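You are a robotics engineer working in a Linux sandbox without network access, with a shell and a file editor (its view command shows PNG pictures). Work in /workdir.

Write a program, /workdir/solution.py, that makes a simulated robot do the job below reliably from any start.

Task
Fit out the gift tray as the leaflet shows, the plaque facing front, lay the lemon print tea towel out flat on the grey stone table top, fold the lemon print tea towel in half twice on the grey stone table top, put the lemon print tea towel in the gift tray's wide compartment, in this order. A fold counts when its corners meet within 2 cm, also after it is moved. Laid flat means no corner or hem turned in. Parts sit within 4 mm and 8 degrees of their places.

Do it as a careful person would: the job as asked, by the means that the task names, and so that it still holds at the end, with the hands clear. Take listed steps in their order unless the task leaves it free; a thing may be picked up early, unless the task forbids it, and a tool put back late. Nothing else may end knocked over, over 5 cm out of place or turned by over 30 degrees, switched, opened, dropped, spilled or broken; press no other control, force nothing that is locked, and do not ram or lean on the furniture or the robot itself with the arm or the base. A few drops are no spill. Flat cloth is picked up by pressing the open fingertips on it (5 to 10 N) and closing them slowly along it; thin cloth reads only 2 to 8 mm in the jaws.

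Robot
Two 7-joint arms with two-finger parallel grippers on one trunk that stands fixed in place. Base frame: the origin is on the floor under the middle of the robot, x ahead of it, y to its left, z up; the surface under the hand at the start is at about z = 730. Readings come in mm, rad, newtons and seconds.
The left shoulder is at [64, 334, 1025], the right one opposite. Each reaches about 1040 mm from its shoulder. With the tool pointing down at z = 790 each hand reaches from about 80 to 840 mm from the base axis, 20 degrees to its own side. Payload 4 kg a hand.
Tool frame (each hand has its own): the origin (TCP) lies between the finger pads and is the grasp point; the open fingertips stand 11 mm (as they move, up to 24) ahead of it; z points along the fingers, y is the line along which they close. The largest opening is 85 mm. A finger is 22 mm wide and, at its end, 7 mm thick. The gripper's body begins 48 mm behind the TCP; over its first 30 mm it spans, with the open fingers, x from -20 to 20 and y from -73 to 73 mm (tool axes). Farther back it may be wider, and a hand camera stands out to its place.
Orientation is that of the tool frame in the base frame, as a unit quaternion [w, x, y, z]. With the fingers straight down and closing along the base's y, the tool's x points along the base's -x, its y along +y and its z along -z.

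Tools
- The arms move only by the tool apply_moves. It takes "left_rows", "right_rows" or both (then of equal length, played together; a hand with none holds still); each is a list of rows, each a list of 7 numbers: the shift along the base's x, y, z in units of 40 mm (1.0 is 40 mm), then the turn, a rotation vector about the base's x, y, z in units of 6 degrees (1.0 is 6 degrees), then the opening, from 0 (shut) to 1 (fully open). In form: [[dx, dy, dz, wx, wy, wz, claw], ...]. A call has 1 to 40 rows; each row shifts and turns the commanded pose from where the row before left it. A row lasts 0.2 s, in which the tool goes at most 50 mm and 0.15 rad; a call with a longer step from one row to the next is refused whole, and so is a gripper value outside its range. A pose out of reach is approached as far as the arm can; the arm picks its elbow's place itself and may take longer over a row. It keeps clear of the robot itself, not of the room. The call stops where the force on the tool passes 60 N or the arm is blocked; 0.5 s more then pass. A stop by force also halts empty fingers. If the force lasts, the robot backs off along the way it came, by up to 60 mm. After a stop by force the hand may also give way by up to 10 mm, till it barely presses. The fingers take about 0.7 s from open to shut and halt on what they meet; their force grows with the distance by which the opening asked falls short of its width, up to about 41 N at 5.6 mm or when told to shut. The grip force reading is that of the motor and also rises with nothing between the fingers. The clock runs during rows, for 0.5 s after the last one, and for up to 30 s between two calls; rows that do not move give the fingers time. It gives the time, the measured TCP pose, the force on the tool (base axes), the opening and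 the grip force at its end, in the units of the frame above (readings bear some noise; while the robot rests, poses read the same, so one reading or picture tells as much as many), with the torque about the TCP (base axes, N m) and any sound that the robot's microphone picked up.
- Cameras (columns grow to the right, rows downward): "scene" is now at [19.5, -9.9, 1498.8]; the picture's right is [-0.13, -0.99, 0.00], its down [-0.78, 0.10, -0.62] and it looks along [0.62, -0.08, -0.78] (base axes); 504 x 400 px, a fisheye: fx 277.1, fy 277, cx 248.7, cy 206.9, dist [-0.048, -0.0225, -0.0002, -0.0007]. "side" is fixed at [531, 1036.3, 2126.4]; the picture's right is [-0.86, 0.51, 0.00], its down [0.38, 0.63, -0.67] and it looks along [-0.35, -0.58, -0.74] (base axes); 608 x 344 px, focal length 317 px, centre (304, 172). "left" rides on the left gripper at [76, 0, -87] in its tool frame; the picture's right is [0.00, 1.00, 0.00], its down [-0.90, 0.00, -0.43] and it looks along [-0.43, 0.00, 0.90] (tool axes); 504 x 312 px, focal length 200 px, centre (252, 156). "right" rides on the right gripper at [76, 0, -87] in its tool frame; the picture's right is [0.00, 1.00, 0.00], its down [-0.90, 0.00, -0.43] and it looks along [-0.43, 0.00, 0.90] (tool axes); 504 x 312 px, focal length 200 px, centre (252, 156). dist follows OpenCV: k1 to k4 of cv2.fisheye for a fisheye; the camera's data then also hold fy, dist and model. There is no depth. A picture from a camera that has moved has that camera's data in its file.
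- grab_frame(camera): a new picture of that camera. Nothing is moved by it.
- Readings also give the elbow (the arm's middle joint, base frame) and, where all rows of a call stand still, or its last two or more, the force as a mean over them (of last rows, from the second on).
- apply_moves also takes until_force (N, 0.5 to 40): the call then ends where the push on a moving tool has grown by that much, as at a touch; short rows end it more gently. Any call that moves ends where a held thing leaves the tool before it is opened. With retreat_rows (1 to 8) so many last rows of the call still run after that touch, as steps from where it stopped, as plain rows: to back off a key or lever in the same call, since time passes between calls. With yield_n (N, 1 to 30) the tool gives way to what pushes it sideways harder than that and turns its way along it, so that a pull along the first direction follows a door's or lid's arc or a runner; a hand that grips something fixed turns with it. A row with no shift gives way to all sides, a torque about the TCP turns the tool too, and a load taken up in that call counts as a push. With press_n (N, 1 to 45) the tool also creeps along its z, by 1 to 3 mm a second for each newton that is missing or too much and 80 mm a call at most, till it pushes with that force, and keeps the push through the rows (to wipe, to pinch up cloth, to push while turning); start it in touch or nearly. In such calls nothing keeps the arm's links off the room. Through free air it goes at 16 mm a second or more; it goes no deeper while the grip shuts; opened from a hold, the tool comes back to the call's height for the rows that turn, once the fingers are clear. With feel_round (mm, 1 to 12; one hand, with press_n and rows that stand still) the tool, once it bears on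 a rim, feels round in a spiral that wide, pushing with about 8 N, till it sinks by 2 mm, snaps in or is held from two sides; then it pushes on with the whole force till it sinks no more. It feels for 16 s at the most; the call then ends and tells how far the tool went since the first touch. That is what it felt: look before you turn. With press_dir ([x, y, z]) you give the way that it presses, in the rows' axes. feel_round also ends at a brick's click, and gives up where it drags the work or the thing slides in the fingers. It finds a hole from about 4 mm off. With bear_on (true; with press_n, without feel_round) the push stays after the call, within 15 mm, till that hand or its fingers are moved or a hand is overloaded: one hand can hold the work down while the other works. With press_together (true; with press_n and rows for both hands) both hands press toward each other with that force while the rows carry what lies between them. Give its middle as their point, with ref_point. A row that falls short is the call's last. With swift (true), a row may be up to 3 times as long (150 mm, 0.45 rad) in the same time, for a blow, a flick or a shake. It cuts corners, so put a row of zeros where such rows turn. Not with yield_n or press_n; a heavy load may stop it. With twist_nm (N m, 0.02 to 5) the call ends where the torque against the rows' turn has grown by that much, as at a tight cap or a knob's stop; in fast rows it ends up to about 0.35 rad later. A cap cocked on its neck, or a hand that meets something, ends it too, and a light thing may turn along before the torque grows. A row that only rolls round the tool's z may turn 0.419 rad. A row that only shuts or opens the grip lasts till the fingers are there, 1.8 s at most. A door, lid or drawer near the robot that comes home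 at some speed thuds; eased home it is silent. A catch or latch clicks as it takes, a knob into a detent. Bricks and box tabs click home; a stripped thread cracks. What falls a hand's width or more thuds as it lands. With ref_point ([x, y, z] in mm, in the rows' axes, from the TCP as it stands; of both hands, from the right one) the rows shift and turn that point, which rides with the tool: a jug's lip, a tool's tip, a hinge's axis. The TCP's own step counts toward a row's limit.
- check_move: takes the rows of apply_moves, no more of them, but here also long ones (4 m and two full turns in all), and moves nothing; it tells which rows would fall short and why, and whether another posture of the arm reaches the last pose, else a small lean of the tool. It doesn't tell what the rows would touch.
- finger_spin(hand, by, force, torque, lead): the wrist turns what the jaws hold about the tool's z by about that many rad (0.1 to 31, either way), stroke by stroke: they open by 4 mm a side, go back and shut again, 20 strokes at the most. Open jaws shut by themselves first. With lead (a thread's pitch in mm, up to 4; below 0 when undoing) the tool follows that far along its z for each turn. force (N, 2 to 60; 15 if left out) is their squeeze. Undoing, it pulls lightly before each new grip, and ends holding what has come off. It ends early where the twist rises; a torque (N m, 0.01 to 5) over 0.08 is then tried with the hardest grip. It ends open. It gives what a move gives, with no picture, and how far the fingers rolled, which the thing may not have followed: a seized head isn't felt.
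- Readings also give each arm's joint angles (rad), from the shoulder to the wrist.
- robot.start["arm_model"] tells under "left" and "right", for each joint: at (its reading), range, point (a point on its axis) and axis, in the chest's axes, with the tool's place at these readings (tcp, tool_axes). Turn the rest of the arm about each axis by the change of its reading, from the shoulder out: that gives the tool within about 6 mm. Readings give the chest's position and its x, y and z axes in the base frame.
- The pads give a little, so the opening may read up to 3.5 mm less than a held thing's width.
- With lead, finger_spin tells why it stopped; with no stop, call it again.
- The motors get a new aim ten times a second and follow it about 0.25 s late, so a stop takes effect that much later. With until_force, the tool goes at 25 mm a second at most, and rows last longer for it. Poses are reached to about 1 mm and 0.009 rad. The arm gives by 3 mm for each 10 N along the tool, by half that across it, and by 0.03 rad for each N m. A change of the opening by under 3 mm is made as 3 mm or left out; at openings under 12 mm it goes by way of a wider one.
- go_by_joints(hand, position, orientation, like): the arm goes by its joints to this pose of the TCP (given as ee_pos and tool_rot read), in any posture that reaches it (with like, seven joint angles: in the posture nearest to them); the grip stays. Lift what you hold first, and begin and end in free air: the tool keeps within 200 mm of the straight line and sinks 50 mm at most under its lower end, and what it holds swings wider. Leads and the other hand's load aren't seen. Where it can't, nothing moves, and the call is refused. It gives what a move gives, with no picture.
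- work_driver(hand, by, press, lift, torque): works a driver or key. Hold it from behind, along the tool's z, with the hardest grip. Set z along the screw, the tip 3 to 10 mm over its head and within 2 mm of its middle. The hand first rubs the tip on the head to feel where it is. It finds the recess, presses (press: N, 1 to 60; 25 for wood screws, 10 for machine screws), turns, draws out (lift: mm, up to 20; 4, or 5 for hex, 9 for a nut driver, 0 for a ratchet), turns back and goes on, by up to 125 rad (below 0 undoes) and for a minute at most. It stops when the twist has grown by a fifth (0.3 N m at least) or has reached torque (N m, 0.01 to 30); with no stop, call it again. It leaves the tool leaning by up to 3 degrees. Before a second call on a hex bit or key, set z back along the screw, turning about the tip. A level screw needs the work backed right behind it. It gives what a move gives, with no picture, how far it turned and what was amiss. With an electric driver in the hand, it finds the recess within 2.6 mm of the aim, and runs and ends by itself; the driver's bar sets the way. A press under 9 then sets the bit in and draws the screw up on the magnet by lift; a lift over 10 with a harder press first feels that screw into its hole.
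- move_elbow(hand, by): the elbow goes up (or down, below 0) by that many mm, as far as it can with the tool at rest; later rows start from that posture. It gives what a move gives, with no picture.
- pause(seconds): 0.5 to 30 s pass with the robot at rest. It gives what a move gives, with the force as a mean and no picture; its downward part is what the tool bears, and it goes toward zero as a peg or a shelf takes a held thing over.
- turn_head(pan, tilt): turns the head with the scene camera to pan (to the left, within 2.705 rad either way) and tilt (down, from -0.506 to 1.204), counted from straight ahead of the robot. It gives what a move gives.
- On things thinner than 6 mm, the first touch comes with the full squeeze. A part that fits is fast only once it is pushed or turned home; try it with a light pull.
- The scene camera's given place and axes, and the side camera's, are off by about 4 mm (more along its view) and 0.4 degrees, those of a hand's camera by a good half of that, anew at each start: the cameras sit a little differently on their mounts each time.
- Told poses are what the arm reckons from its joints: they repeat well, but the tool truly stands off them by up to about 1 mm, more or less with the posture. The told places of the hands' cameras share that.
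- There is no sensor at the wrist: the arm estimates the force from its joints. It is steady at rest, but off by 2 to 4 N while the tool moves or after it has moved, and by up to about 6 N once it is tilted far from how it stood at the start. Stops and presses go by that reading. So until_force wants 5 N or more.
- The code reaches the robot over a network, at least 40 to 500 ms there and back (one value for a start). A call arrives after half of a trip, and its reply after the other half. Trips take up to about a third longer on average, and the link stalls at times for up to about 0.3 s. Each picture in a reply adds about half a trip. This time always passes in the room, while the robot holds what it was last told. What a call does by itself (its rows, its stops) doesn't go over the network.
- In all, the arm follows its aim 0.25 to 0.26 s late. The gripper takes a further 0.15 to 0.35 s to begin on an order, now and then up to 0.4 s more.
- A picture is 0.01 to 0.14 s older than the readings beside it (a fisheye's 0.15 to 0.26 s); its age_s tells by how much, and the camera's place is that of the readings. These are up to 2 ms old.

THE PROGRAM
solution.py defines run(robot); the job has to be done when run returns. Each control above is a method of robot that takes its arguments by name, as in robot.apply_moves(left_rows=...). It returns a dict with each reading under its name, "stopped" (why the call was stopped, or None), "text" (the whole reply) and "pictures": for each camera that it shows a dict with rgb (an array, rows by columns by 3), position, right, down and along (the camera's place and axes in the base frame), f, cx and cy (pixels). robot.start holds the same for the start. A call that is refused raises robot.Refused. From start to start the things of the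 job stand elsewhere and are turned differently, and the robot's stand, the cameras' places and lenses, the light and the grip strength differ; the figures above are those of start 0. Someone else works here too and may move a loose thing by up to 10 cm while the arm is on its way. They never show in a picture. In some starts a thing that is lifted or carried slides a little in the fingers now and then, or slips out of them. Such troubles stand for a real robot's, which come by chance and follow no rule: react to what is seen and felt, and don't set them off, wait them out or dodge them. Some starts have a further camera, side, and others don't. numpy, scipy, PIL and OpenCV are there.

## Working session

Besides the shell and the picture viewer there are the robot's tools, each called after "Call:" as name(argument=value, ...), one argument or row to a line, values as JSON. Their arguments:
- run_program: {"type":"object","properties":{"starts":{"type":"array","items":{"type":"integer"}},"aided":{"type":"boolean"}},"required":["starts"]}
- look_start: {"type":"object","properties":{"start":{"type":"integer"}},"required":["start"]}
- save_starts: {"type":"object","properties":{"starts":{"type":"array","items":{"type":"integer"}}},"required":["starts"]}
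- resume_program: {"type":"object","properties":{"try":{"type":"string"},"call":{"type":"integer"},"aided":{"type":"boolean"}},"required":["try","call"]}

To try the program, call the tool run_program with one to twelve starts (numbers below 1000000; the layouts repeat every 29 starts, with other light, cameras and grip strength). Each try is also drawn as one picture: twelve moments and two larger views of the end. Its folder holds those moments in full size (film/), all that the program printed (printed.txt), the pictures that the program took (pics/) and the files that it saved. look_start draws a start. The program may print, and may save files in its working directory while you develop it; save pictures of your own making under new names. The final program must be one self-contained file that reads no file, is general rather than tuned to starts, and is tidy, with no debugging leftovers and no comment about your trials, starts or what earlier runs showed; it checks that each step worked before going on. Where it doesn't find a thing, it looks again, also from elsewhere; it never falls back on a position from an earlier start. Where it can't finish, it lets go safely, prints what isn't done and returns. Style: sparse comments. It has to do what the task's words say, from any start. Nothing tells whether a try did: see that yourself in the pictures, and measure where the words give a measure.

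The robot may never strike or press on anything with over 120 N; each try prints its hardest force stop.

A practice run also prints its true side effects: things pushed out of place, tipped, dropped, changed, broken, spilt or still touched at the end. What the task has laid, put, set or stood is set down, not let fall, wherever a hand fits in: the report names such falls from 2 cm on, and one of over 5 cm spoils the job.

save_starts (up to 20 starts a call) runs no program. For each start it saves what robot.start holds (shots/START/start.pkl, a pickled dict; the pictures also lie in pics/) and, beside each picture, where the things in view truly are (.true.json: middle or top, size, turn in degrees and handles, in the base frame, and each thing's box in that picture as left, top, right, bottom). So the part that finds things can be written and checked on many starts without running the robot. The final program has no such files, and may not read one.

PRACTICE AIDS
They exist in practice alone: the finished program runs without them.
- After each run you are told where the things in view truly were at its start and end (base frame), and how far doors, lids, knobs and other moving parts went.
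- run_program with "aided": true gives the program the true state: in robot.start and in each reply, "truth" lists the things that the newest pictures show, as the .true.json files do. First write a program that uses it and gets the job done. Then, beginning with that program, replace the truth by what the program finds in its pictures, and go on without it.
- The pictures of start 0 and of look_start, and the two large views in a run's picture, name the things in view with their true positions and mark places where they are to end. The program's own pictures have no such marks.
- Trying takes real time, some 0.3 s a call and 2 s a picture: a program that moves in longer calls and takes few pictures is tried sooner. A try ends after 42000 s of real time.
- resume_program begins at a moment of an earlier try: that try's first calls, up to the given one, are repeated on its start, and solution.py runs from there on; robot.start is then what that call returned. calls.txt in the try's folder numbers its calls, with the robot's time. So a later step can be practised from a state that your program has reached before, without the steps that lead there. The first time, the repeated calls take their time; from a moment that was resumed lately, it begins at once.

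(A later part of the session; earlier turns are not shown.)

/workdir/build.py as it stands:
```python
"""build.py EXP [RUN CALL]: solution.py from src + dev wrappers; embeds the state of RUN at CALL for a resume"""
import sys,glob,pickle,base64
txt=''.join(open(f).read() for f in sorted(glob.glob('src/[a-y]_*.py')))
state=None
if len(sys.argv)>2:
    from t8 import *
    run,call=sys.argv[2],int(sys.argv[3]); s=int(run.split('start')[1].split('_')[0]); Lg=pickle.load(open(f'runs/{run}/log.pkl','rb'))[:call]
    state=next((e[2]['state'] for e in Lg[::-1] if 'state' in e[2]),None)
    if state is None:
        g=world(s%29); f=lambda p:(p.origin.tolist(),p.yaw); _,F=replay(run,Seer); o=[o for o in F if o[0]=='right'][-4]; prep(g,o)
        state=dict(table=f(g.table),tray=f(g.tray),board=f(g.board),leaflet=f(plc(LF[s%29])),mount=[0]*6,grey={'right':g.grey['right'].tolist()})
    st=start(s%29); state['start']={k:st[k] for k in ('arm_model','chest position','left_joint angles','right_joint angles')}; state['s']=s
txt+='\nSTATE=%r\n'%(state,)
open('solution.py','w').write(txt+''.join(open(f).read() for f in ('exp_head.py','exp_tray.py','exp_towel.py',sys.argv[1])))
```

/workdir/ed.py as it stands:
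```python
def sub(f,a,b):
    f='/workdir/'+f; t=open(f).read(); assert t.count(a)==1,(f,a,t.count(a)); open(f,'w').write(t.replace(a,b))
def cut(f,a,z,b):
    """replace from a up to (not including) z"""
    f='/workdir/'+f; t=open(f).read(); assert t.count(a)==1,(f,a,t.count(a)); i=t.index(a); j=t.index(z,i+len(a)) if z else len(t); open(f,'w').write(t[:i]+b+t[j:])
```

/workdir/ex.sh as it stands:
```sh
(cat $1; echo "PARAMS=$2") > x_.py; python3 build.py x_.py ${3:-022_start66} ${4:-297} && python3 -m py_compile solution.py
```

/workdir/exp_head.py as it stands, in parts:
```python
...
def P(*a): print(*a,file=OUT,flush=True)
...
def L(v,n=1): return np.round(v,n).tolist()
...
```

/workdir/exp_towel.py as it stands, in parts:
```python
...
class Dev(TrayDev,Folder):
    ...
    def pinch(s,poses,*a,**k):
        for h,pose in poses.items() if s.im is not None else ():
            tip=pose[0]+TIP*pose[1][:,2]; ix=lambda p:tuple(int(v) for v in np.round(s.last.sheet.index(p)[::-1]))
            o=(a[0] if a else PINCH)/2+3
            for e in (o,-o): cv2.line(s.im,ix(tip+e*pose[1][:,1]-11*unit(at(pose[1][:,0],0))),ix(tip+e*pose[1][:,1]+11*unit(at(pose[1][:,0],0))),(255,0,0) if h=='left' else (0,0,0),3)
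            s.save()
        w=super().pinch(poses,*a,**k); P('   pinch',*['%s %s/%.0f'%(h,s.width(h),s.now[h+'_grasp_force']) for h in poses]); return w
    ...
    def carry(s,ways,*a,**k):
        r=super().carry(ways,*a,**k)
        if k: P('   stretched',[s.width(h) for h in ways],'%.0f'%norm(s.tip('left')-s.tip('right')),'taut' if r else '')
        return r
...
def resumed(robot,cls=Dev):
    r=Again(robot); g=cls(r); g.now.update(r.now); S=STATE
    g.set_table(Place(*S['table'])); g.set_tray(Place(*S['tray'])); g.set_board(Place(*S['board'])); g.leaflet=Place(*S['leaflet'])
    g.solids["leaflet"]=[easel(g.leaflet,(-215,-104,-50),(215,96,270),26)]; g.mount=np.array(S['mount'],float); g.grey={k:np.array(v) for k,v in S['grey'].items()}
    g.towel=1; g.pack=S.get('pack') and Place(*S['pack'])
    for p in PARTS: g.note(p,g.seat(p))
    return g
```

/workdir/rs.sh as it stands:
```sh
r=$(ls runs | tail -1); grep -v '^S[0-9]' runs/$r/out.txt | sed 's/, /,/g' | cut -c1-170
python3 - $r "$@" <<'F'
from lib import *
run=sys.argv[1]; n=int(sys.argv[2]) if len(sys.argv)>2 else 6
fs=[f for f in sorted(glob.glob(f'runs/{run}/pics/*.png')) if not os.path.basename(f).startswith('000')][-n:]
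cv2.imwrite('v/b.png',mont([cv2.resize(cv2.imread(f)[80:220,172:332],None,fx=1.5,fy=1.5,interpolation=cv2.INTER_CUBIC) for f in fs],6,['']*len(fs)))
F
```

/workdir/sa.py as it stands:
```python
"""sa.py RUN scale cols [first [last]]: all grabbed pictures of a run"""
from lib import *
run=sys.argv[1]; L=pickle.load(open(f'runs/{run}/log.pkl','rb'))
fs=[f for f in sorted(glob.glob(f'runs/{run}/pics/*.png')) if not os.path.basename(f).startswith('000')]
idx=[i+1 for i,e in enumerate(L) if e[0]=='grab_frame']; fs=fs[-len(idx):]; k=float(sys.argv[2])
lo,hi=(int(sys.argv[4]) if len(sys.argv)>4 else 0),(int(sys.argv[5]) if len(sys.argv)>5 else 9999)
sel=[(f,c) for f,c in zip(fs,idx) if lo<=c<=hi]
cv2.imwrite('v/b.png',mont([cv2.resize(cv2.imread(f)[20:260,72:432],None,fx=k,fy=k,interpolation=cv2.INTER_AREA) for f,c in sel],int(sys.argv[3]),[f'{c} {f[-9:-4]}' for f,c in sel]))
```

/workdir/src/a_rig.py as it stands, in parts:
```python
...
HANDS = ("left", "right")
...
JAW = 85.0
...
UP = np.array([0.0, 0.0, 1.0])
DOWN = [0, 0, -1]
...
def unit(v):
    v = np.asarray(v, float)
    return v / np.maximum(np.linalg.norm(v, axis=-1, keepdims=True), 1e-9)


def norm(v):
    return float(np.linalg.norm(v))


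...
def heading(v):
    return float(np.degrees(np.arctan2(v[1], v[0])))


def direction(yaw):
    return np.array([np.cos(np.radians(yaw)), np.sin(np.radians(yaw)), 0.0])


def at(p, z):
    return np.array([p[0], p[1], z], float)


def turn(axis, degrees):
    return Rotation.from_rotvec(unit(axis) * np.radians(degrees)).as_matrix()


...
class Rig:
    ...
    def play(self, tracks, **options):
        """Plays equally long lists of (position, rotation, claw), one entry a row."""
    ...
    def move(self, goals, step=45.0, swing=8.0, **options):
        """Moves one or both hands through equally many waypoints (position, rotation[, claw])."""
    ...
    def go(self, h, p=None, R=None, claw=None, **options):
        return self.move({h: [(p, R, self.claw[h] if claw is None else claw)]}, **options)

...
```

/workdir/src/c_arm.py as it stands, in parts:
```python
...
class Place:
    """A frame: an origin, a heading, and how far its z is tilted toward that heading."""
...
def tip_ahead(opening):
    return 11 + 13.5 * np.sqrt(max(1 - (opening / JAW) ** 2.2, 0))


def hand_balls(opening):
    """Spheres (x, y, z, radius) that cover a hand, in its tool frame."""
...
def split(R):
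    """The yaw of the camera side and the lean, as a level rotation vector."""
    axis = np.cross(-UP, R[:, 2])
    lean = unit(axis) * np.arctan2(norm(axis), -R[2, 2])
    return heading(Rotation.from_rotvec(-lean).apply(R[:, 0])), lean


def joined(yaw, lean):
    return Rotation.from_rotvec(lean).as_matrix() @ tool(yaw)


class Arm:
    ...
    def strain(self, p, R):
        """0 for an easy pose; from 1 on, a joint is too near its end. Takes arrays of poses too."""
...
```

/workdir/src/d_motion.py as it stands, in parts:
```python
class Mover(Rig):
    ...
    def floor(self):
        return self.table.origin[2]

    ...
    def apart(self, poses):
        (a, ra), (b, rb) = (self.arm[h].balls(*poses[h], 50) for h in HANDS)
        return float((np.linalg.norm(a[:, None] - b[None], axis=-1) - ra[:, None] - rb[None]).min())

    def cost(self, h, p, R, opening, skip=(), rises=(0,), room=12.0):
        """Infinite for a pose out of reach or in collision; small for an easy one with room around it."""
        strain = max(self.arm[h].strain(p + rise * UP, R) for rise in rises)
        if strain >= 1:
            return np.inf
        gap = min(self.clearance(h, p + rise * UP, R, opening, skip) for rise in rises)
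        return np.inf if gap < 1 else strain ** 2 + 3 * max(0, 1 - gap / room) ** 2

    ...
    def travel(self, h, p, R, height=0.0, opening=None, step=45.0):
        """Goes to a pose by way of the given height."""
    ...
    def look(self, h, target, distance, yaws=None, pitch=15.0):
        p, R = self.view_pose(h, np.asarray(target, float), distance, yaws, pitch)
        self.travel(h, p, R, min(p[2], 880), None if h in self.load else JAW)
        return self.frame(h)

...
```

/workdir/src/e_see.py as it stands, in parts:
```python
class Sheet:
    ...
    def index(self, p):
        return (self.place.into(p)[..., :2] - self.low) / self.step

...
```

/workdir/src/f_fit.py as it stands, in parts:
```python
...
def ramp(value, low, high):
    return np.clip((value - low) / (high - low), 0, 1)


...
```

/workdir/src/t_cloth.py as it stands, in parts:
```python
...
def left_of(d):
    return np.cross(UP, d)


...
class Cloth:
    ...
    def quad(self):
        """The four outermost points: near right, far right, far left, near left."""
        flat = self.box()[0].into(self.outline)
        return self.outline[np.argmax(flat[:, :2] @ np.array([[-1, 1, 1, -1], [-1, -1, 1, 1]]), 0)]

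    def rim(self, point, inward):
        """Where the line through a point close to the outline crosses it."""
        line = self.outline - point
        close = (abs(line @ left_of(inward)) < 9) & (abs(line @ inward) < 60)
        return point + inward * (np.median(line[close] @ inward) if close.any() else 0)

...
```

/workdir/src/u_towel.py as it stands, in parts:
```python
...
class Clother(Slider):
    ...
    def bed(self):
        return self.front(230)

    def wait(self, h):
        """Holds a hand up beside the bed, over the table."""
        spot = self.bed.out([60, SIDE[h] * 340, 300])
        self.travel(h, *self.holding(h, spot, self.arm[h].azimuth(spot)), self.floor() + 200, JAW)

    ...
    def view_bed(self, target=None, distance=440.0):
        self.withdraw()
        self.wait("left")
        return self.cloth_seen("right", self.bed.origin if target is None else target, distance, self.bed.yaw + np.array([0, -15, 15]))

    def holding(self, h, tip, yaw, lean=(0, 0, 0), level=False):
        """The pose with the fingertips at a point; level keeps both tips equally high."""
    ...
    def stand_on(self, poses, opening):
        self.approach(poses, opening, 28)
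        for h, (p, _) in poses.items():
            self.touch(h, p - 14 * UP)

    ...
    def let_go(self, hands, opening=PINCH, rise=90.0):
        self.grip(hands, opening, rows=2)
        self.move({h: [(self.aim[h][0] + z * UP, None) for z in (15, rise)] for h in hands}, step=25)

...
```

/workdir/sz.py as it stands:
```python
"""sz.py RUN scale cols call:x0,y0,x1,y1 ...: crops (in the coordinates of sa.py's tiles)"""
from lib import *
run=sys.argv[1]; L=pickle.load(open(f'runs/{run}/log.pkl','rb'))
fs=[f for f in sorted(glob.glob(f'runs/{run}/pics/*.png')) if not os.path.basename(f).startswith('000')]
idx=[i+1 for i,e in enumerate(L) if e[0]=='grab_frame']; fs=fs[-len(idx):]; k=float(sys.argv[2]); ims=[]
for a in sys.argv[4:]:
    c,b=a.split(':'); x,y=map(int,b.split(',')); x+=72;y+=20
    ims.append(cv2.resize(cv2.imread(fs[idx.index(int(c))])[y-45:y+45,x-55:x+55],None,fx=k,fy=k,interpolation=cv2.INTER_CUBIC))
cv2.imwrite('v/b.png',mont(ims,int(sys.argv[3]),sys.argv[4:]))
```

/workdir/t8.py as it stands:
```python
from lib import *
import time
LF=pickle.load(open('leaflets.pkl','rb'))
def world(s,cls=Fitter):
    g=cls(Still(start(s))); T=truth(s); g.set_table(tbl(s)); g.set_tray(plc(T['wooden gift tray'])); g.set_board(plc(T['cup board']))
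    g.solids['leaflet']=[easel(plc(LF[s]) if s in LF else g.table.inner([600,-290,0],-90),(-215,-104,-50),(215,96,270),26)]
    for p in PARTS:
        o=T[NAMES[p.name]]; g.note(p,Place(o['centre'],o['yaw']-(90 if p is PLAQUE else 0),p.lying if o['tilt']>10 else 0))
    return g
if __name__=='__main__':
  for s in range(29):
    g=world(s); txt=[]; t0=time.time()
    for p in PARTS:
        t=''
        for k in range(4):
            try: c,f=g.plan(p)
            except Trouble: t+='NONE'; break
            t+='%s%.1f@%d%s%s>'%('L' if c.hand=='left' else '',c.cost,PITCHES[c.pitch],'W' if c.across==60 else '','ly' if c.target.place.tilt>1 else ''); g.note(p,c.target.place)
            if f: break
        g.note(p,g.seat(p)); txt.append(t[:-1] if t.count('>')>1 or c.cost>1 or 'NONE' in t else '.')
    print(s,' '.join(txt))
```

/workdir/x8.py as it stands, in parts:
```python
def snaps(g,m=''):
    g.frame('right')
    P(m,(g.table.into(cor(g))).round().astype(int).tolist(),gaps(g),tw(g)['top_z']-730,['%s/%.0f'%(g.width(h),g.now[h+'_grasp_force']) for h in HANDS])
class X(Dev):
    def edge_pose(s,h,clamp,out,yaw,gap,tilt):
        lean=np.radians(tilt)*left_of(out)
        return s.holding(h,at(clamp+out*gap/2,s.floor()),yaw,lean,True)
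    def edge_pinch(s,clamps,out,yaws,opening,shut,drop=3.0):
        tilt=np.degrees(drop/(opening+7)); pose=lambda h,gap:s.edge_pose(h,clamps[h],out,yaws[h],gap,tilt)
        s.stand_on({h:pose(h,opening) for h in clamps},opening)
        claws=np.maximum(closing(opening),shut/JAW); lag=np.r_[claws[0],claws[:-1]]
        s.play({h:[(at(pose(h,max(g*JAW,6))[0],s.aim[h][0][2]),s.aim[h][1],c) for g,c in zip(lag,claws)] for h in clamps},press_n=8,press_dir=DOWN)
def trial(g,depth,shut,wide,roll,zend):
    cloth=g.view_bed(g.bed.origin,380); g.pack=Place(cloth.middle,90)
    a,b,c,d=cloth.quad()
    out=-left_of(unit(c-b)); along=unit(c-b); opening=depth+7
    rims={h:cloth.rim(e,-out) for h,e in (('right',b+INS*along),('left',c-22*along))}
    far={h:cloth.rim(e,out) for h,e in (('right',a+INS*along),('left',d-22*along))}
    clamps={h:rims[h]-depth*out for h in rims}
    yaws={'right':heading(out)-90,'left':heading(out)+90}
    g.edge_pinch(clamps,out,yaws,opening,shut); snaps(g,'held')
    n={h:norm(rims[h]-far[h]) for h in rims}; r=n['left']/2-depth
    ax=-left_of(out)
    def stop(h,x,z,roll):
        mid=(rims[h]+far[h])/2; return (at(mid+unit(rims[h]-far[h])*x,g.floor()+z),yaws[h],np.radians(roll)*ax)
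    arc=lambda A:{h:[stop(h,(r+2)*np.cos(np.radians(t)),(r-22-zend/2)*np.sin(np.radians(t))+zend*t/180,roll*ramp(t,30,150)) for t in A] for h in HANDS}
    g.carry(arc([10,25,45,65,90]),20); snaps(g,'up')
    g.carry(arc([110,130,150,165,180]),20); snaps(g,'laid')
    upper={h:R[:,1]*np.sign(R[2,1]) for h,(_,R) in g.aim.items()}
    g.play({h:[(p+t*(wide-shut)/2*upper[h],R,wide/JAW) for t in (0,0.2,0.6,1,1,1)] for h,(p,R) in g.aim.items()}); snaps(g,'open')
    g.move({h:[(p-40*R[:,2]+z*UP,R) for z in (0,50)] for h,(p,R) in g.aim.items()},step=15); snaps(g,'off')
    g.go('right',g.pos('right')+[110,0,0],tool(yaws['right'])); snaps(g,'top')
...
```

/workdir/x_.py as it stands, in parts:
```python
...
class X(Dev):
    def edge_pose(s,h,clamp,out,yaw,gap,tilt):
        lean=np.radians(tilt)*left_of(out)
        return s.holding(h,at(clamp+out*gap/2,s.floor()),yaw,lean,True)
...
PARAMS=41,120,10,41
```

View /workdir/v/b.png

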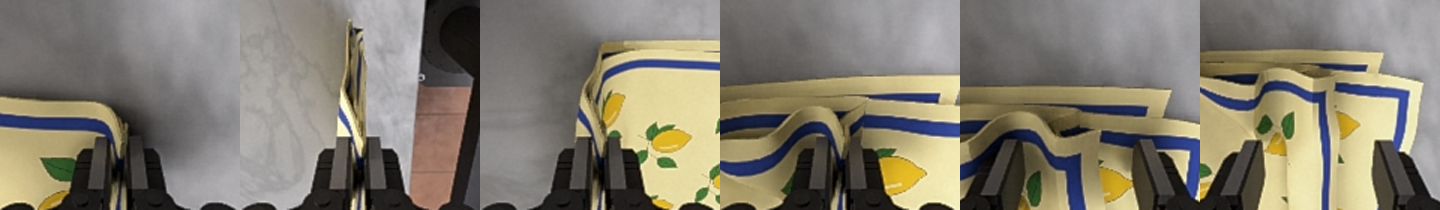

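```bash
cd /workdir && sed -n '63,74p;87,123p' src/c_arm.py && python3 - <<'E'
t=open('x8.py').read()
t=t[:t.index('def trial')]+'''def trial(g,back,push,roll,deep,endroll):
    cloth=g.view_bed(g.bed.origin,380); g.pack=Place(cloth.middle,90)
    a,b,c,d=cloth.quad(); A,B='left','right'; z0=g.floor()
    out=left_of(unit(d-a)); side=unit(a-d); fold=left_of(out)
    edge=cloth.rim(a-back*out,-side); clamp=edge-77*side; tilt=np.degrees(3/90)
    pose=lambda gap:g.edge_pose(A,clamp,side,heading(-out),gap,tilt)
    gap=77-push; mouth=cloth.rim(a-(push+0.45*gap)*side,-out)
    RB=joined(heading(side),-np.radians(roll)*fold); RB=RB if RB[:,2]@out<0 else joined(heading(side),np.radians(roll)*fold)
    up=RB[:,1]*np.sign(RB[2,1])
    def under(x,z,op):
        nose=at(mouth-x*out,z0+7*np.sin(np.radians(roll))+z)
        return nose+op/2*up-tip_ahead(op)*RB[:,2],RB
    P('apart',g.apart({A:pose(gap),B:under(deep,2,40)}),g.cost(B,*under(deep,2,40),40),g.cost(A,*pose(gap),gap),g.arm[B].strain(*under(-30,2,40)))
    g.travel(B,*under(-30,25,40),z0+130,40)
    g.stand_on({A:pose(84)},84)
    claws=np.r_[84,np.linspace(84,gap,9),gap,gap]; lag=np.r_[84,claws[:-1]]
    g.play({A:[(at(pose(k)[0],g.aim[A][0][2]),g.aim[A][1],c/JAW) for k,c in zip(lag,claws)]},press_n=8,press_dir=DOWN)
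    g.go(B,*under(-20,2,40)); snaps(g,'arch')
    g.go(B,*under(deep,2,40),step=8); snaps(g,'in')
    ops=[40,32,24,17,11,0,0,0]
    g.play({B:[(*under(deep+0.2*(40-o),2+0.3*(40-o),max(o,3)),c/JAW) for o,c in zip([40]+ops,ops)],
            A:[(g.aim[A][0]+z*UP,g.aim[A][1],gap/JAW) for z in (0,0,0,0,3,10,25,45)]})
    p,R=g.aim[B]; g.go(B,p+push/2*side); snaps(g,'shut')
    depth=41; rimA=cloth.rim(d+22*side,-out); yaws={A:heading(-side),B:heading(side)}
    g.edge_pinch({A:rimA-depth*out},out,yaws,depth+7,0)
    mids={A:(rimA+cloth.rim(c+22*side,out))/2,B:(mouth+cloth.rim(b-(push+0.45*gap)*side,out))/2+push/2*side}
    r={A:156-depth-3,B:156-deep-9}; ax=fold*np.sign(split(RB)[1]@fold); r0={A:0,B:roll}
    arc=lambda T:{h:[(at(mids[h]+out*r[h]*np.cos(np.radians(t)),z0+(r[h]-22)*np.sin(np.radians(t))+12),yaws[h],np.radians(r0[h]*(1-ramp(t,10,80))-endroll*ramp(t,80,160))*ax) for t in T] for h in HANDS}
    g.carry(arc([10,25,45,65,90]),20); snaps(g,'up')
    g.carry(arc([110,130,150,165,180]),20); snaps(g,'laid')
    upper={h:R[:,1]*np.sign(R[:,1]@out) for h,(_,R) in g.aim.items()}
    g.play({h:[(p+t*10*upper[h],R,26/JAW) for t in (0,0.01,0.6,1)] for h,(p,R) in g.aim.items()})
    g.move({h:[(p-x*out+z*UP,R) for x,z in ((35,15),(50,60))] for h,(p,R) in g.aim.items()},step=15)
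    g.view_bed((b+c)/2+70*out,200); snaps(g,'top')
@guarded
def run(robot):
    trial(resumed(robot,X),*PARAMS)
'''
open('x10.py','w').write(t)
E
bash ex.sh x10.py 65,26,50,18,35
```

```text
def hand_balls(opening):
    """Spheres (x, y, z, radius) that cover a hand, in its tool frame."""
    w, tip = opening / 2, tip_ahead(opening)
    half = [(x, w + 3.5, tip - z, 3.5) for x in (-7.5, 0, 7.5) for z in (3.5, 11, 19)]
    half += [(x, w + 7, tip - 30, 7) for x in (-6, 6)] + [(x, w + 10, tip - 45, 12) for x in (-7, 7)]
    knuckle = 52 + opening * 0.11
    half += [(x, (w + 10 + knuckle) / 2, tip - 60, 12) for x in (-8, 8)]
    half += [(x, y, z, 12) for x in (-8, 8) for y in (knuckle, 30) for z in (-60, -78)] + [(58, 26, -160, 20)]
    balls = half + [(x, -y, z, r) for x, y, z, r in half]
    balls += [(0, 0, -66, 18), (0, 0, -105, 39), (0, 0, -135, 40), (78, 0, -100, 22), (55, 0, -115, 18)]
    return np.array(balls + [(0, 0, z, 48) for z in (-170, -205, -240, -275, -310)])

class Arm:
    """What one arm can reach with its elbow up."""

    def __init__(self, hand, start):
        points = np.array(start["arm_model"][hand]["point"]) + start["chest position"]
        self.hand, self.shoulder = hand, at(points[0], points[1][2])

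    def azimuth(self, p):
        return heading(p - self.shoulder)

    def elbow(self, wrist):
        line = wrist - self.shoulder
        d = np.clip(np.linalg.norm(line, axis=-1, keepdims=True), 120, UPPER_ARM + FOREARM - 0.1)
        along = (d * d + UPPER_ARM ** 2 - FOREARM ** 2) / (2 * d)
        line = unit(line)
        return self.shoulder + along * line + np.sqrt(UPPER_ARM ** 2 - along ** 2) * unit(UP - line * line[..., 2:])

    def strain(self, p, R):
        """0 for an easy pose; from 1 on, a joint is too near its end. Takes arrays of poses too."""
        angle = lambda a, b: np.degrees(np.arccos(np.clip((a * b).sum(-1), -1, 1)))
        wrist = p - HAND_LENGTH * R[..., 2]
        out = wrist - self.shoulder
        fore, side = unit(wrist - self.elbow(wrist)), unit(np.cross(UP, out))
        hinge = unit(np.cross(fore, R[..., 2]) + 0.1 * side)
        hinge = hinge * np.where((hinge * side).sum(-1, keepdims=True) > 0, 1, -1)
        d, radius = np.linalg.norm(out, axis=-1), np.linalg.norm(out[..., :2], axis=-1)
        inward = -SIDE[self.hand] * np.degrees(np.arctan2(out[..., 1], out[..., 0]))
        return np.max([0 * d, (d - 685) / 35, (315 - d) / 45, (220 - radius) / 70, (inward - 68) / 14, (angle(fore, R[..., 2]) - 95) / 14,
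                       (angle(-hinge, R[..., 1]) - 135) / 28, (angle(hinge, side) - 55) / 35], axis=0)

    def balls(self, p, R, opening):
        hand = hand_balls(opening)
        wrist = p - HAND_LENGTH * R[:, 2]
        elbow = self.elbow(wrist)
        links = np.vstack([np.linspace(wrist, elbow, 6)[1:], np.linspace(elbow, self.shoulder, 7)[1:]])
        return np.vstack([hand[:, :3] @ R.T + p, links]), np.r_[hand[:, 3], np.full(len(links), 55.0)]
```

Call:
resume_program(
  try="022_start66",
  call=297,
  aided=true,
)

```text
start 66: the program ran to its end; ended at 650 s after 17 calls; force stops 0; side effects: none; picture: runs/040_start66/film.png
truly, at the start (base frame, mm): wooden gift tray middle [508.0, -489.0, 748.0], turned -85.0 degrees; tray divider middle [437.0, 225.0, 761.0], turned -87.0 degrees; blue gift cup middle [381.0, 287.0, 764.0], turned -87.0 degrees; yellow gift cup middle [433.0, 340.0, 764.0], turned -87.0 degrees; green gift cup middle [362.0, 355.0, 764.0], turned -169.0 degrees; citrus candle middle [491.0, 320.0, 764.0], turned -92.0 degrees; gift plaque middle [554.0, 319.0, 768.0], turned -87.0 degrees; lemon print tea towel middle [445.0, -79.0, 749.0], its own corners [[531.0, -48.0, 731.0], [384.0, 27.0, 731.0], [411.0, -221.0, 731.0], [568.0, -87.0, 736.0]], 30% lying open; grey stone table top top [663.0, -63.0, 730.0], turned 92.0 degrees; gift tray's wide compartment top [504.0, -444.0, 736.0], turned -85.0 degrees; cup board middle [433.0, 285.0, 740.0], turned -87.0 degrees
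truly, at the end (base frame, mm): wooden gift tray middle [504.0, -493.0, 748.0], turned -85.0 degrees; tray divider middle [508.0, -547.0, 759.0], turned -85.0 degrees; blue gift cup middle [416.0, -602.0, 764.0], turned 128.0 degrees; yellow gift cup middle [473.0, -596.0, 764.0], turned -172.0 degrees; green gift cup middle [531.0, -592.0, 764.0], turned 15.0 degrees; citrus candle middle [589.0, -587.0, 765.0], turned 137.0 degrees; gift plaque middle [628.0, -583.0, 768.0], turned -85.0 degrees; lemon print tea towel middle [505.0, -16.0, 732.0], its own corners [[667.0, -113.0, 733.0], [662.0, -113.0, 731.0], [354.0, -127.0, 731.0], [358.0, -130.0, 732.0]], 51% lying open; grey stone table top top [663.0, -63.0, 730.0], turned 92.0 degrees; gift tray's wide compartment top [500.0, -447.0, 736.0], turned -85.0 degrees
```

```bash
cd /workdir && bash rs.sh; python3 sa.py $(ls runs | tail -1) 1 4 5
```

```text
apart 9.090202345127416 inf 0.0 1.3127016281328148
  ! 4 ["right hand out of reach,approached as far as the arm can: row 22 (row 22: the arm would meet the robot's body; short by 3.0 mm an"]
arch [[401,-50,3],[396,-50,1],[93,-55,1],[98,-53,7]] [5,8,298,303,303,308] 22.0 ['51.6/2','40.0/0']
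in [[401,-50,3],[396,-50,1],[97,-56,1],[103,-53,10]] [5,12,293,298,299,304] 25.0 ['51.2/1','39.6/0']
  ! 16 ['stopped in row 8 (left hand): the held thing left the tool; the commanded pose is now the measured one']
^^^^^^^^^^^^^^^^^^^^^^^^^^^^^^^^^^^^^^^^^^^^^^^^^^^^
  File "solution.py",line 128,in play
    raise Slipped("a thing slips out of the fingers")
<run_path>.Slipped: a thing slips out of the fingers
```

View /workdir/v/b.png

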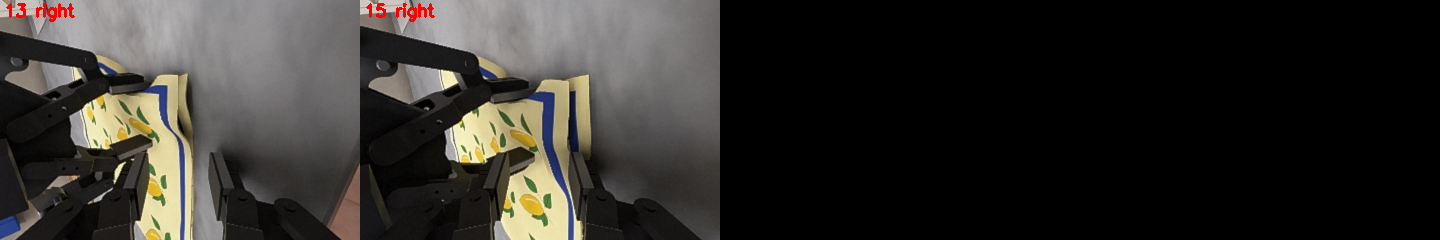

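```bash
cd /workdir && python3 sz.py 040_start66 5 2 13:150,110 15:170,110
```

```text
(no output)
```

View /workdir/v/b.png

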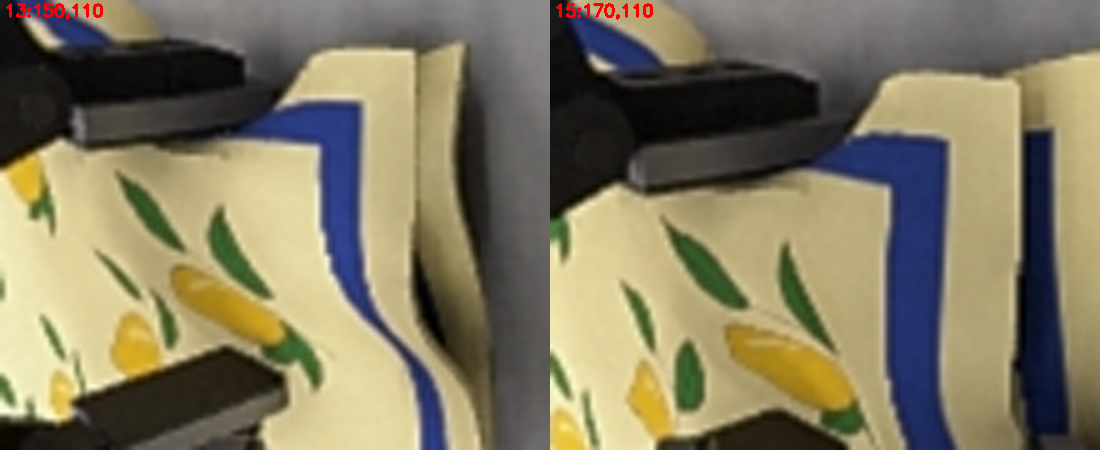

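```bash
cd /workdir && python3 - <<'E'
from ed import *
t=open('x10.py').read()
t=t.replace("def edge_pose(s,h,clamp,out,yaw,gap,tilt):\n        lean=np.radians(tilt)*left_of(out)","def edge_pose(s,h,clamp,out,yaw,gap,tilt,pitch=0):\n        lean=np.radians(tilt)*left_of(out)+np.radians(pitch)*direction(yaw+90)")
t=t.replace("gap,tilt)\n    gap=77","gap,tilt,pitch)\n    gap=77").replace("def trial(g,back,","def trial(g,pitch,back,")
t=t.replace("gap/JAW) for z in (0,0,0,0,3,10,25,45)]","(gap+k)/JAW) for z,k in zip((0,0,0,0,3,10,25,45),(0,0,0,6,6,6,6,6))]").replace("g.aim[A][0]+z*UP","g.aim[A][0]+z*(UP-out)")
t=t.replace("2,40)","2,34)").replace("ops=[40,32,24,17,11,0,0,0]","ops=[34,28,22,16,11,0,0,0]").replace("(40-o)","(34-o)").replace("[40]+ops","[34]+ops").replace("z0+130,40","z0+130,34").replace("25,40","25,34")
open('x10.py','w').write(t)
E
cat > t32.py <<'E'
from t8 import *
g=world(8); z0=730
for pitch in (15,25,35):
  for roll in (50,58):
    row=[]
    for back in (8,18,30):
        out=np.array([-1.,0,0]); side=np.array([0,-1.,0]); a=np.array([450,-120,z0])
        RA=joined(0,np.radians(pitch)*direction(90)); pA=a-back*out-51*side-21*RA[:,2]+11*np.sin(np.radians(pitch))*UP
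        RB=joined(-90,np.radians(roll)*direction(-90)); up=RB[:,1]*np.sign(RB[2,1]); pB=a-49*side-18*out+7*UP+17*up-tip_ahead(34)*RB[:,2]
        (x,rx),(y,ry)=[(hand_balls(o)[:,:3]@R.T+p,hand_balls(o)[:,3]) for p,R,o in ((pA,RA,51),(pB,RB,34))]
        row.append(round((np.linalg.norm(x[:,None]-y[None],axis=-1)-rx[:,None]-ry[None]).min()))
    print(pitch,roll,row,RA[:,2].round(2),RB[:,2].round(2),round((y[:,2]-ry)[y[:,0]<400].min()-z0))
E
python3 t32.py
```

```text
15 50 [-10, 0, 11] [-0.26  0.   -0.97] [ 0.77  0.   -0.64] 19
15 58 [3, 11, 11] [-0.26  0.   -0.97] [ 0.85  0.   -0.53] 6
25 50 [6, 11, 12] [-0.42  0.   -0.91] [ 0.77  0.   -0.64] 19
25 58 [11, 11, 12] [-0.42  0.   -0.91] [ 0.85  0.   -0.53] 6
35 50 [11, 11, 13] [-0.57  0.   -0.82] [ 0.77  0.   -0.64] 19
35 58 [11, 11, 15] [-0.57  0.   -0.82] [ 0.85  0.   -0.53] 6
```

```bash
cd /workdir && bash ex.sh x10.py 24,10,26,52,18,35
```

```text
(no output)
```

Call:
resume_program(
  try="022_start66",
  call=297,
  aided=true,
)

```text
start 66: the program ran to its end; ended at 705 s after 38 calls; force stops 0; side effects: none; picture: runs/041_start66/film.png
truly, at the start (base frame, mm): wooden gift tray middle [508.0, -489.0, 748.0], turned -85.0 degrees; tray divider middle [437.0, 225.0, 761.0], turned -87.0 degrees; blue gift cup middle [381.0, 287.0, 764.0], turned -87.0 degrees; yellow gift cup middle [433.0, 340.0, 764.0], turned -87.0 degrees; green gift cup middle [362.0, 355.0, 764.0], turned -169.0 degrees; citrus candle middle [491.0, 320.0, 764.0], turned -92.0 degrees; gift plaque middle [554.0, 319.0, 768.0], turned -87.0 degrees; lemon print tea towel middle [445.0, -79.0, 749.0], its own corners [[531.0, -48.0, 731.0], [384.0, 27.0, 731.0], [411.0, -221.0, 731.0], [568.0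, -87.0, 736.0]], 30% lying open; grey stone table top top [663.0, -63.0, 730.0], turned 92.0 degrees; gift tray's wide compartment top [504.0, -444.0, 736.0], turned -85.0 degrees; cup board middle [433.0, 285.0, 740.0], turned -87.0 degrees
truly, at the end (base frame, mm): wooden gift tray middle [504.0, -493.0, 748.0], turned -85.0 degrees; tray divider middle [508.0, -547.0, 759.0], turned -85.0 degrees; citrus candle middle [589.0, -587.0, 765.0], turned 137.0 degrees; gift plaque middle [628.0, -583.0, 768.0], turned -85.0 degrees; lemon print tea towel middle [576.0, -5.0, 735.0], its own corners [[661.0, -110.0, 733.0], [657.0, -110.0, 731.0], [486.0, -47.0, 731.0], [662.0, -102.0, 733.0]], 27% lying open; grey stone table top top [663.0, -63.0, 730.0], turned 92.0 degrees; gift tray's wide compartment top [500.0, -447.0, 736.0], turned -85.0 degrees
```

```bash
cd /workdir && bash rs.sh; python3 sa.py $(ls runs | tail -1) 1 4 5
```

```text
apart 4.656613060807587 inf 0.0 1.4306783373772933
arch [[398,-51,3],[393,-50,1],[83,-30,1],[87,-27,5]] [5,6,307,310,312,315] 31.0 ['50.4/2','34.0/0']
in [[397,-51,3],[393,-51,1],[88,-21,1],[89,-16,17]] [4,17,306,307,310,311] 22.0 ['50.8/3','34.0/0']
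shut [[396,-51,3],[392,-51,1],[101,-47,1],[95,-25,31]] [4,37,291,295,300,304] 31.0 ['57.2/0','1.6/42']
up [[393,-46,3],[389,-46,1],[145,38,1],[240,-26,136]] [4,177,202,204,258,262] 136.0 ['6.0/19','1.6/42']
laid [[393,-47,3],[389,-47,1],[220,23,1],[372,-28,28]] [4,37,38,162,183,186] 36.0 ['5.2/41','1.6/42']
  ! 25 ['right hand out of reach,approached as far as the arm can: row 7 (row 7: joint 4 at its end (1 is at the shoulder); short by 11.0 ']
top [[393,-47,3],[389,-47,1],[220,22,1],[394,-39,3]] [4,8,10,182,184,186] 34.0 ['85.2/0','85.2/0']
```

View /workdir/v/b.png

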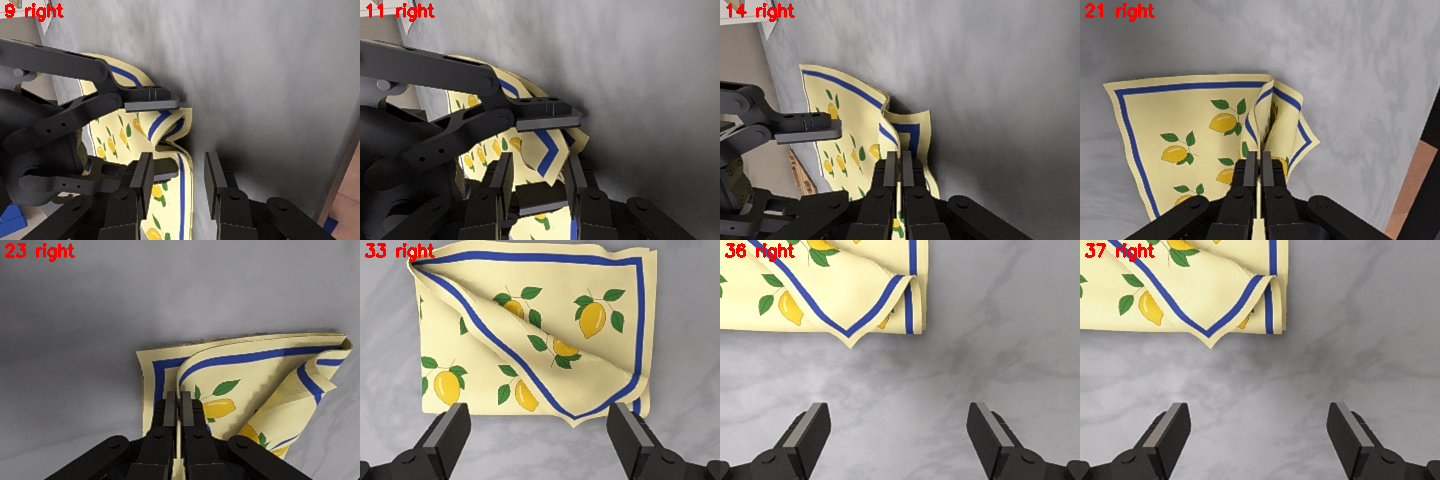

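```bash
cd /workdir && python3 sz.py 041_start66 4 3 9:175,140 11:195,145 14:180,140
```

```text
(no output)
```

View /workdir/v/b.png

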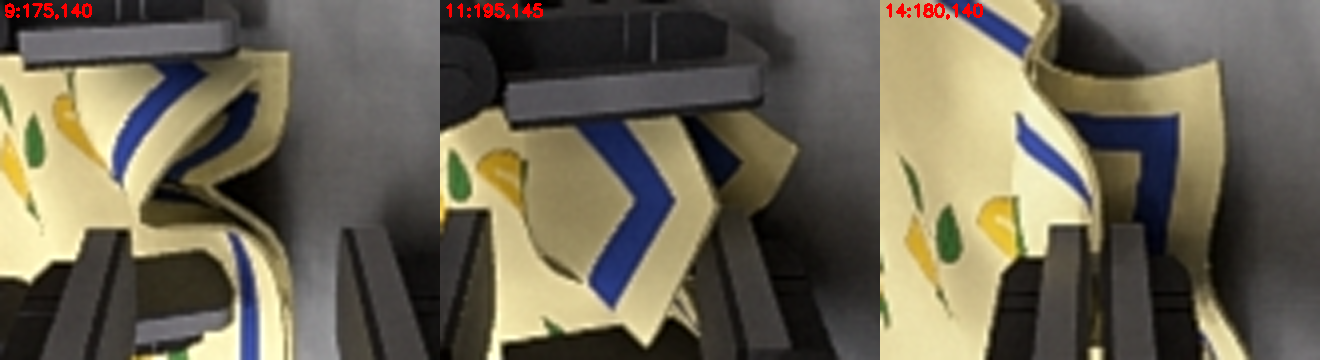

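```bash
cd /workdir && python3 - <<'E'
t=open('x10.py').read()
a=t.index('def trial'); b=t.index("    depth=41; rimA")
t=t[:a]+'''def trial(g,roll,deep,end,endroll):
    cloth=g.view_bed(g.bed.origin,380); g.pack=Place(cloth.middle,90)
    a,b,c,d=cloth.quad(); A,B='left','right'; z0=g.floor()
    out=left_of(unit(d-a)); side=unit(a-d); fold=left_of(out)
    edge=cloth.rim(d-24*out,side); n1=cloth.rim(d+40*side,-out); n1=n1+side*((edge-n1)@side); L_=(cloth.rim(a-24*out,-side)-edge)@side
    RB=joined(heading(side),np.radians(roll)*side)
    def under(s,x,op,spin=0,z=1.5):
        R=turn(RB[:,2],spin)@RB; up=R[:,1]*np.sign(R[2,1])
        nose=at(n1+s*side-x*out,z0+7*up[2]+11*abs(R[2,0])+z)
        return nose+op/2*up-tip_ahead(op)*R[:,2],R,op/JAW
    yA=heading(-out); hold=lambda s,z:g.holding(A,at(edge+s*side,z0+z),yA)
    P('apart',g.apart({A:hold(45,55),B:under(40,deep,50,40)[:2]}),L(under(40,deep,50,40)[1][:,0],2),L_)
    g.travel(B,*under(60,-30,50,40,30)[:2],z0+130,50)
    g.pinch({A:hold(14,0)},44); g.move({A:[hold(20,25),hold(45,55)]},step=15)
    g.go(B,*under(40,-25,50,40)); snaps(g,'lifted')
    g.go(B,*under(40,deep,50,40),step=12); snaps(g,'in')
    g.move({B:[under(65,deep,45,25),under(95,deep,34,0)],A:[hold(32,40),hold(22,12)]},step=8); snaps(g,'mid')
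    g.go(B,*under(L_-end,deep,34),step=10); snaps(g,'end')
    ops=[34,28,22,16,11,0,0,0]
    g.play({B:[(*under(L_-end,deep,max(o,3))[:2],c/JAW) for o,c in zip([34]+ops,ops)]}); snaps(g,'shut')
    g.let_go([A],30,50); mouth=n1+(L_-end)*side
'''+t[b:].replace("(mouth+cloth.rim(b-(push+0.45*gap)*side,out))/2+push/2*side","(mouth+cloth.rim(b-end*side,out))/2").replace("156-deep-9","156-deep-5").replace("g.view_bed((b+c)/2+70*out,200)","g.wait(A); g.look(B,(b+c)/2+70*out,220,[0])")
open('x11.py','w').write(t)
E
bash ex.sh x11.py 50,24,26,35
```

```text
(no output)
```

Call:
resume_program(
  try="022_start66",
  call=297,
  aided=true,
)

```text
start 66: the program ran to its end; ended at 672 s after 26 calls; force stops 0; side effects: gt towel is still touched; picture: runs/042_start66/film.png
truly, at the start (base frame, mm): wooden gift tray middle [508.0, -489.0, 748.0], turned -85.0 degrees; tray divider middle [437.0, 225.0, 761.0], turned -87.0 degrees; blue gift cup middle [381.0, 287.0, 764.0], turned -87.0 degrees; yellow gift cup middle [433.0, 340.0, 764.0], turned -87.0 degrees; green gift cup middle [362.0, 355.0, 764.0], turned -169.0 degrees; citrus candle middle [491.0, 320.0, 764.0], turned -92.0 degrees; gift plaque middle [554.0, 319.0, 768.0], turned -87.0 degrees; lemon print tea towel middle [445.0, -79.0, 749.0], its own corners [[531.0, -48.0, 731.0], [384.0, 27.0, 731.0], [411.0, -221.0, 731.0], [568.0, -87.0, 736.0]], 30% lying open; grey stone table top top [663.0, -63.0, 730.0], turned 92.0 degrees; gift tray's wide compartment top [504.0, -444.0, 736.0], turned -85.0 degrees; cup board middle [433.0, 285.0, 740.0], turned -87.0 degrees
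truly, at the end (base frame, mm): wooden gift tray middle [504.0, -493.0, 748.0], turned -85.0 degrees; tray divider middle [508.0, -547.0, 759.0], turned -85.0 degrees; blue gift cup middle [416.0, -602.0, 764.0], turned 128.0 degrees; green gift cup middle [531.0, -592.0, 764.0], turned 15.0 degrees; citrus candle middle [589.0, -587.0, 765.0], turned 137.0 degrees; gift plaque middle [628.0, -583.0, 768.0], turned -85.0 degrees; lemon print tea towel middle [529.0, -13.0, 761.0], its own corners [[664.0, -109.0, 733.0], [660.0, -110.0, 731.0], [468.0, -121.0, 865.0], [470.0, -118.0, 863.0]], 32% lying open; grey stone table top top [663.0, -63.0, 730.0], turned 92.0 degrees; gift tray's wide compartment top [500.0, -447.0, 736.0], turned -85.0 degrees
```

```bash
cd /workdir && bash rs.sh; python3 sa.py $(ls runs | tail -1) 1 4 5
```

```text
apart -18.485418428848963 [-0.39,-0.78,-0.49] 224.3829624555863
   pinch left 3.2/4
lifted [[396,-49,3],[391,-49,1],[76,-43,1],[81,-44,4]] [5,6,310,315,315,320] 67.0 ['2.4/42','50.4/0']
in [[396,-49,3],[391,-49,1],[76,-43,1],[81,-44,4]] [5,6,310,315,315,320] 68.0 ['2.4/42','50.4/0']
mid [[397,-48,2],[392,-49,1],[80,-49,1],[85,-50,4]] [5,6,307,312,312,317] 28.0 ['2.4/42','34.0/0']
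end [[398,-48,2],[393,-48,1],[90,-55,19],[96,-53,26]] [5,9,298,303,304,309] 26.0 ['2.4/42','34.0/0']
shut [[398,-48,2],[393,-48,1],[91,-54,25],[92,-51,26]] [3,5,302,303,307,308] 26.0 ['2.4/42','2.8/43']
  ! 25 ['right hand out of reach,approached as far as the arm can: row 13 (row 13: joint 6,7 at its end (1 is at the shoulder); short by ']
**k)
  File "solution.py",line 1878,in carry
    raise Trouble("the arms do not get through with the towel: " + stopped)
<run_path>.Trouble: the arms do not get through with the towel: out of reach
```

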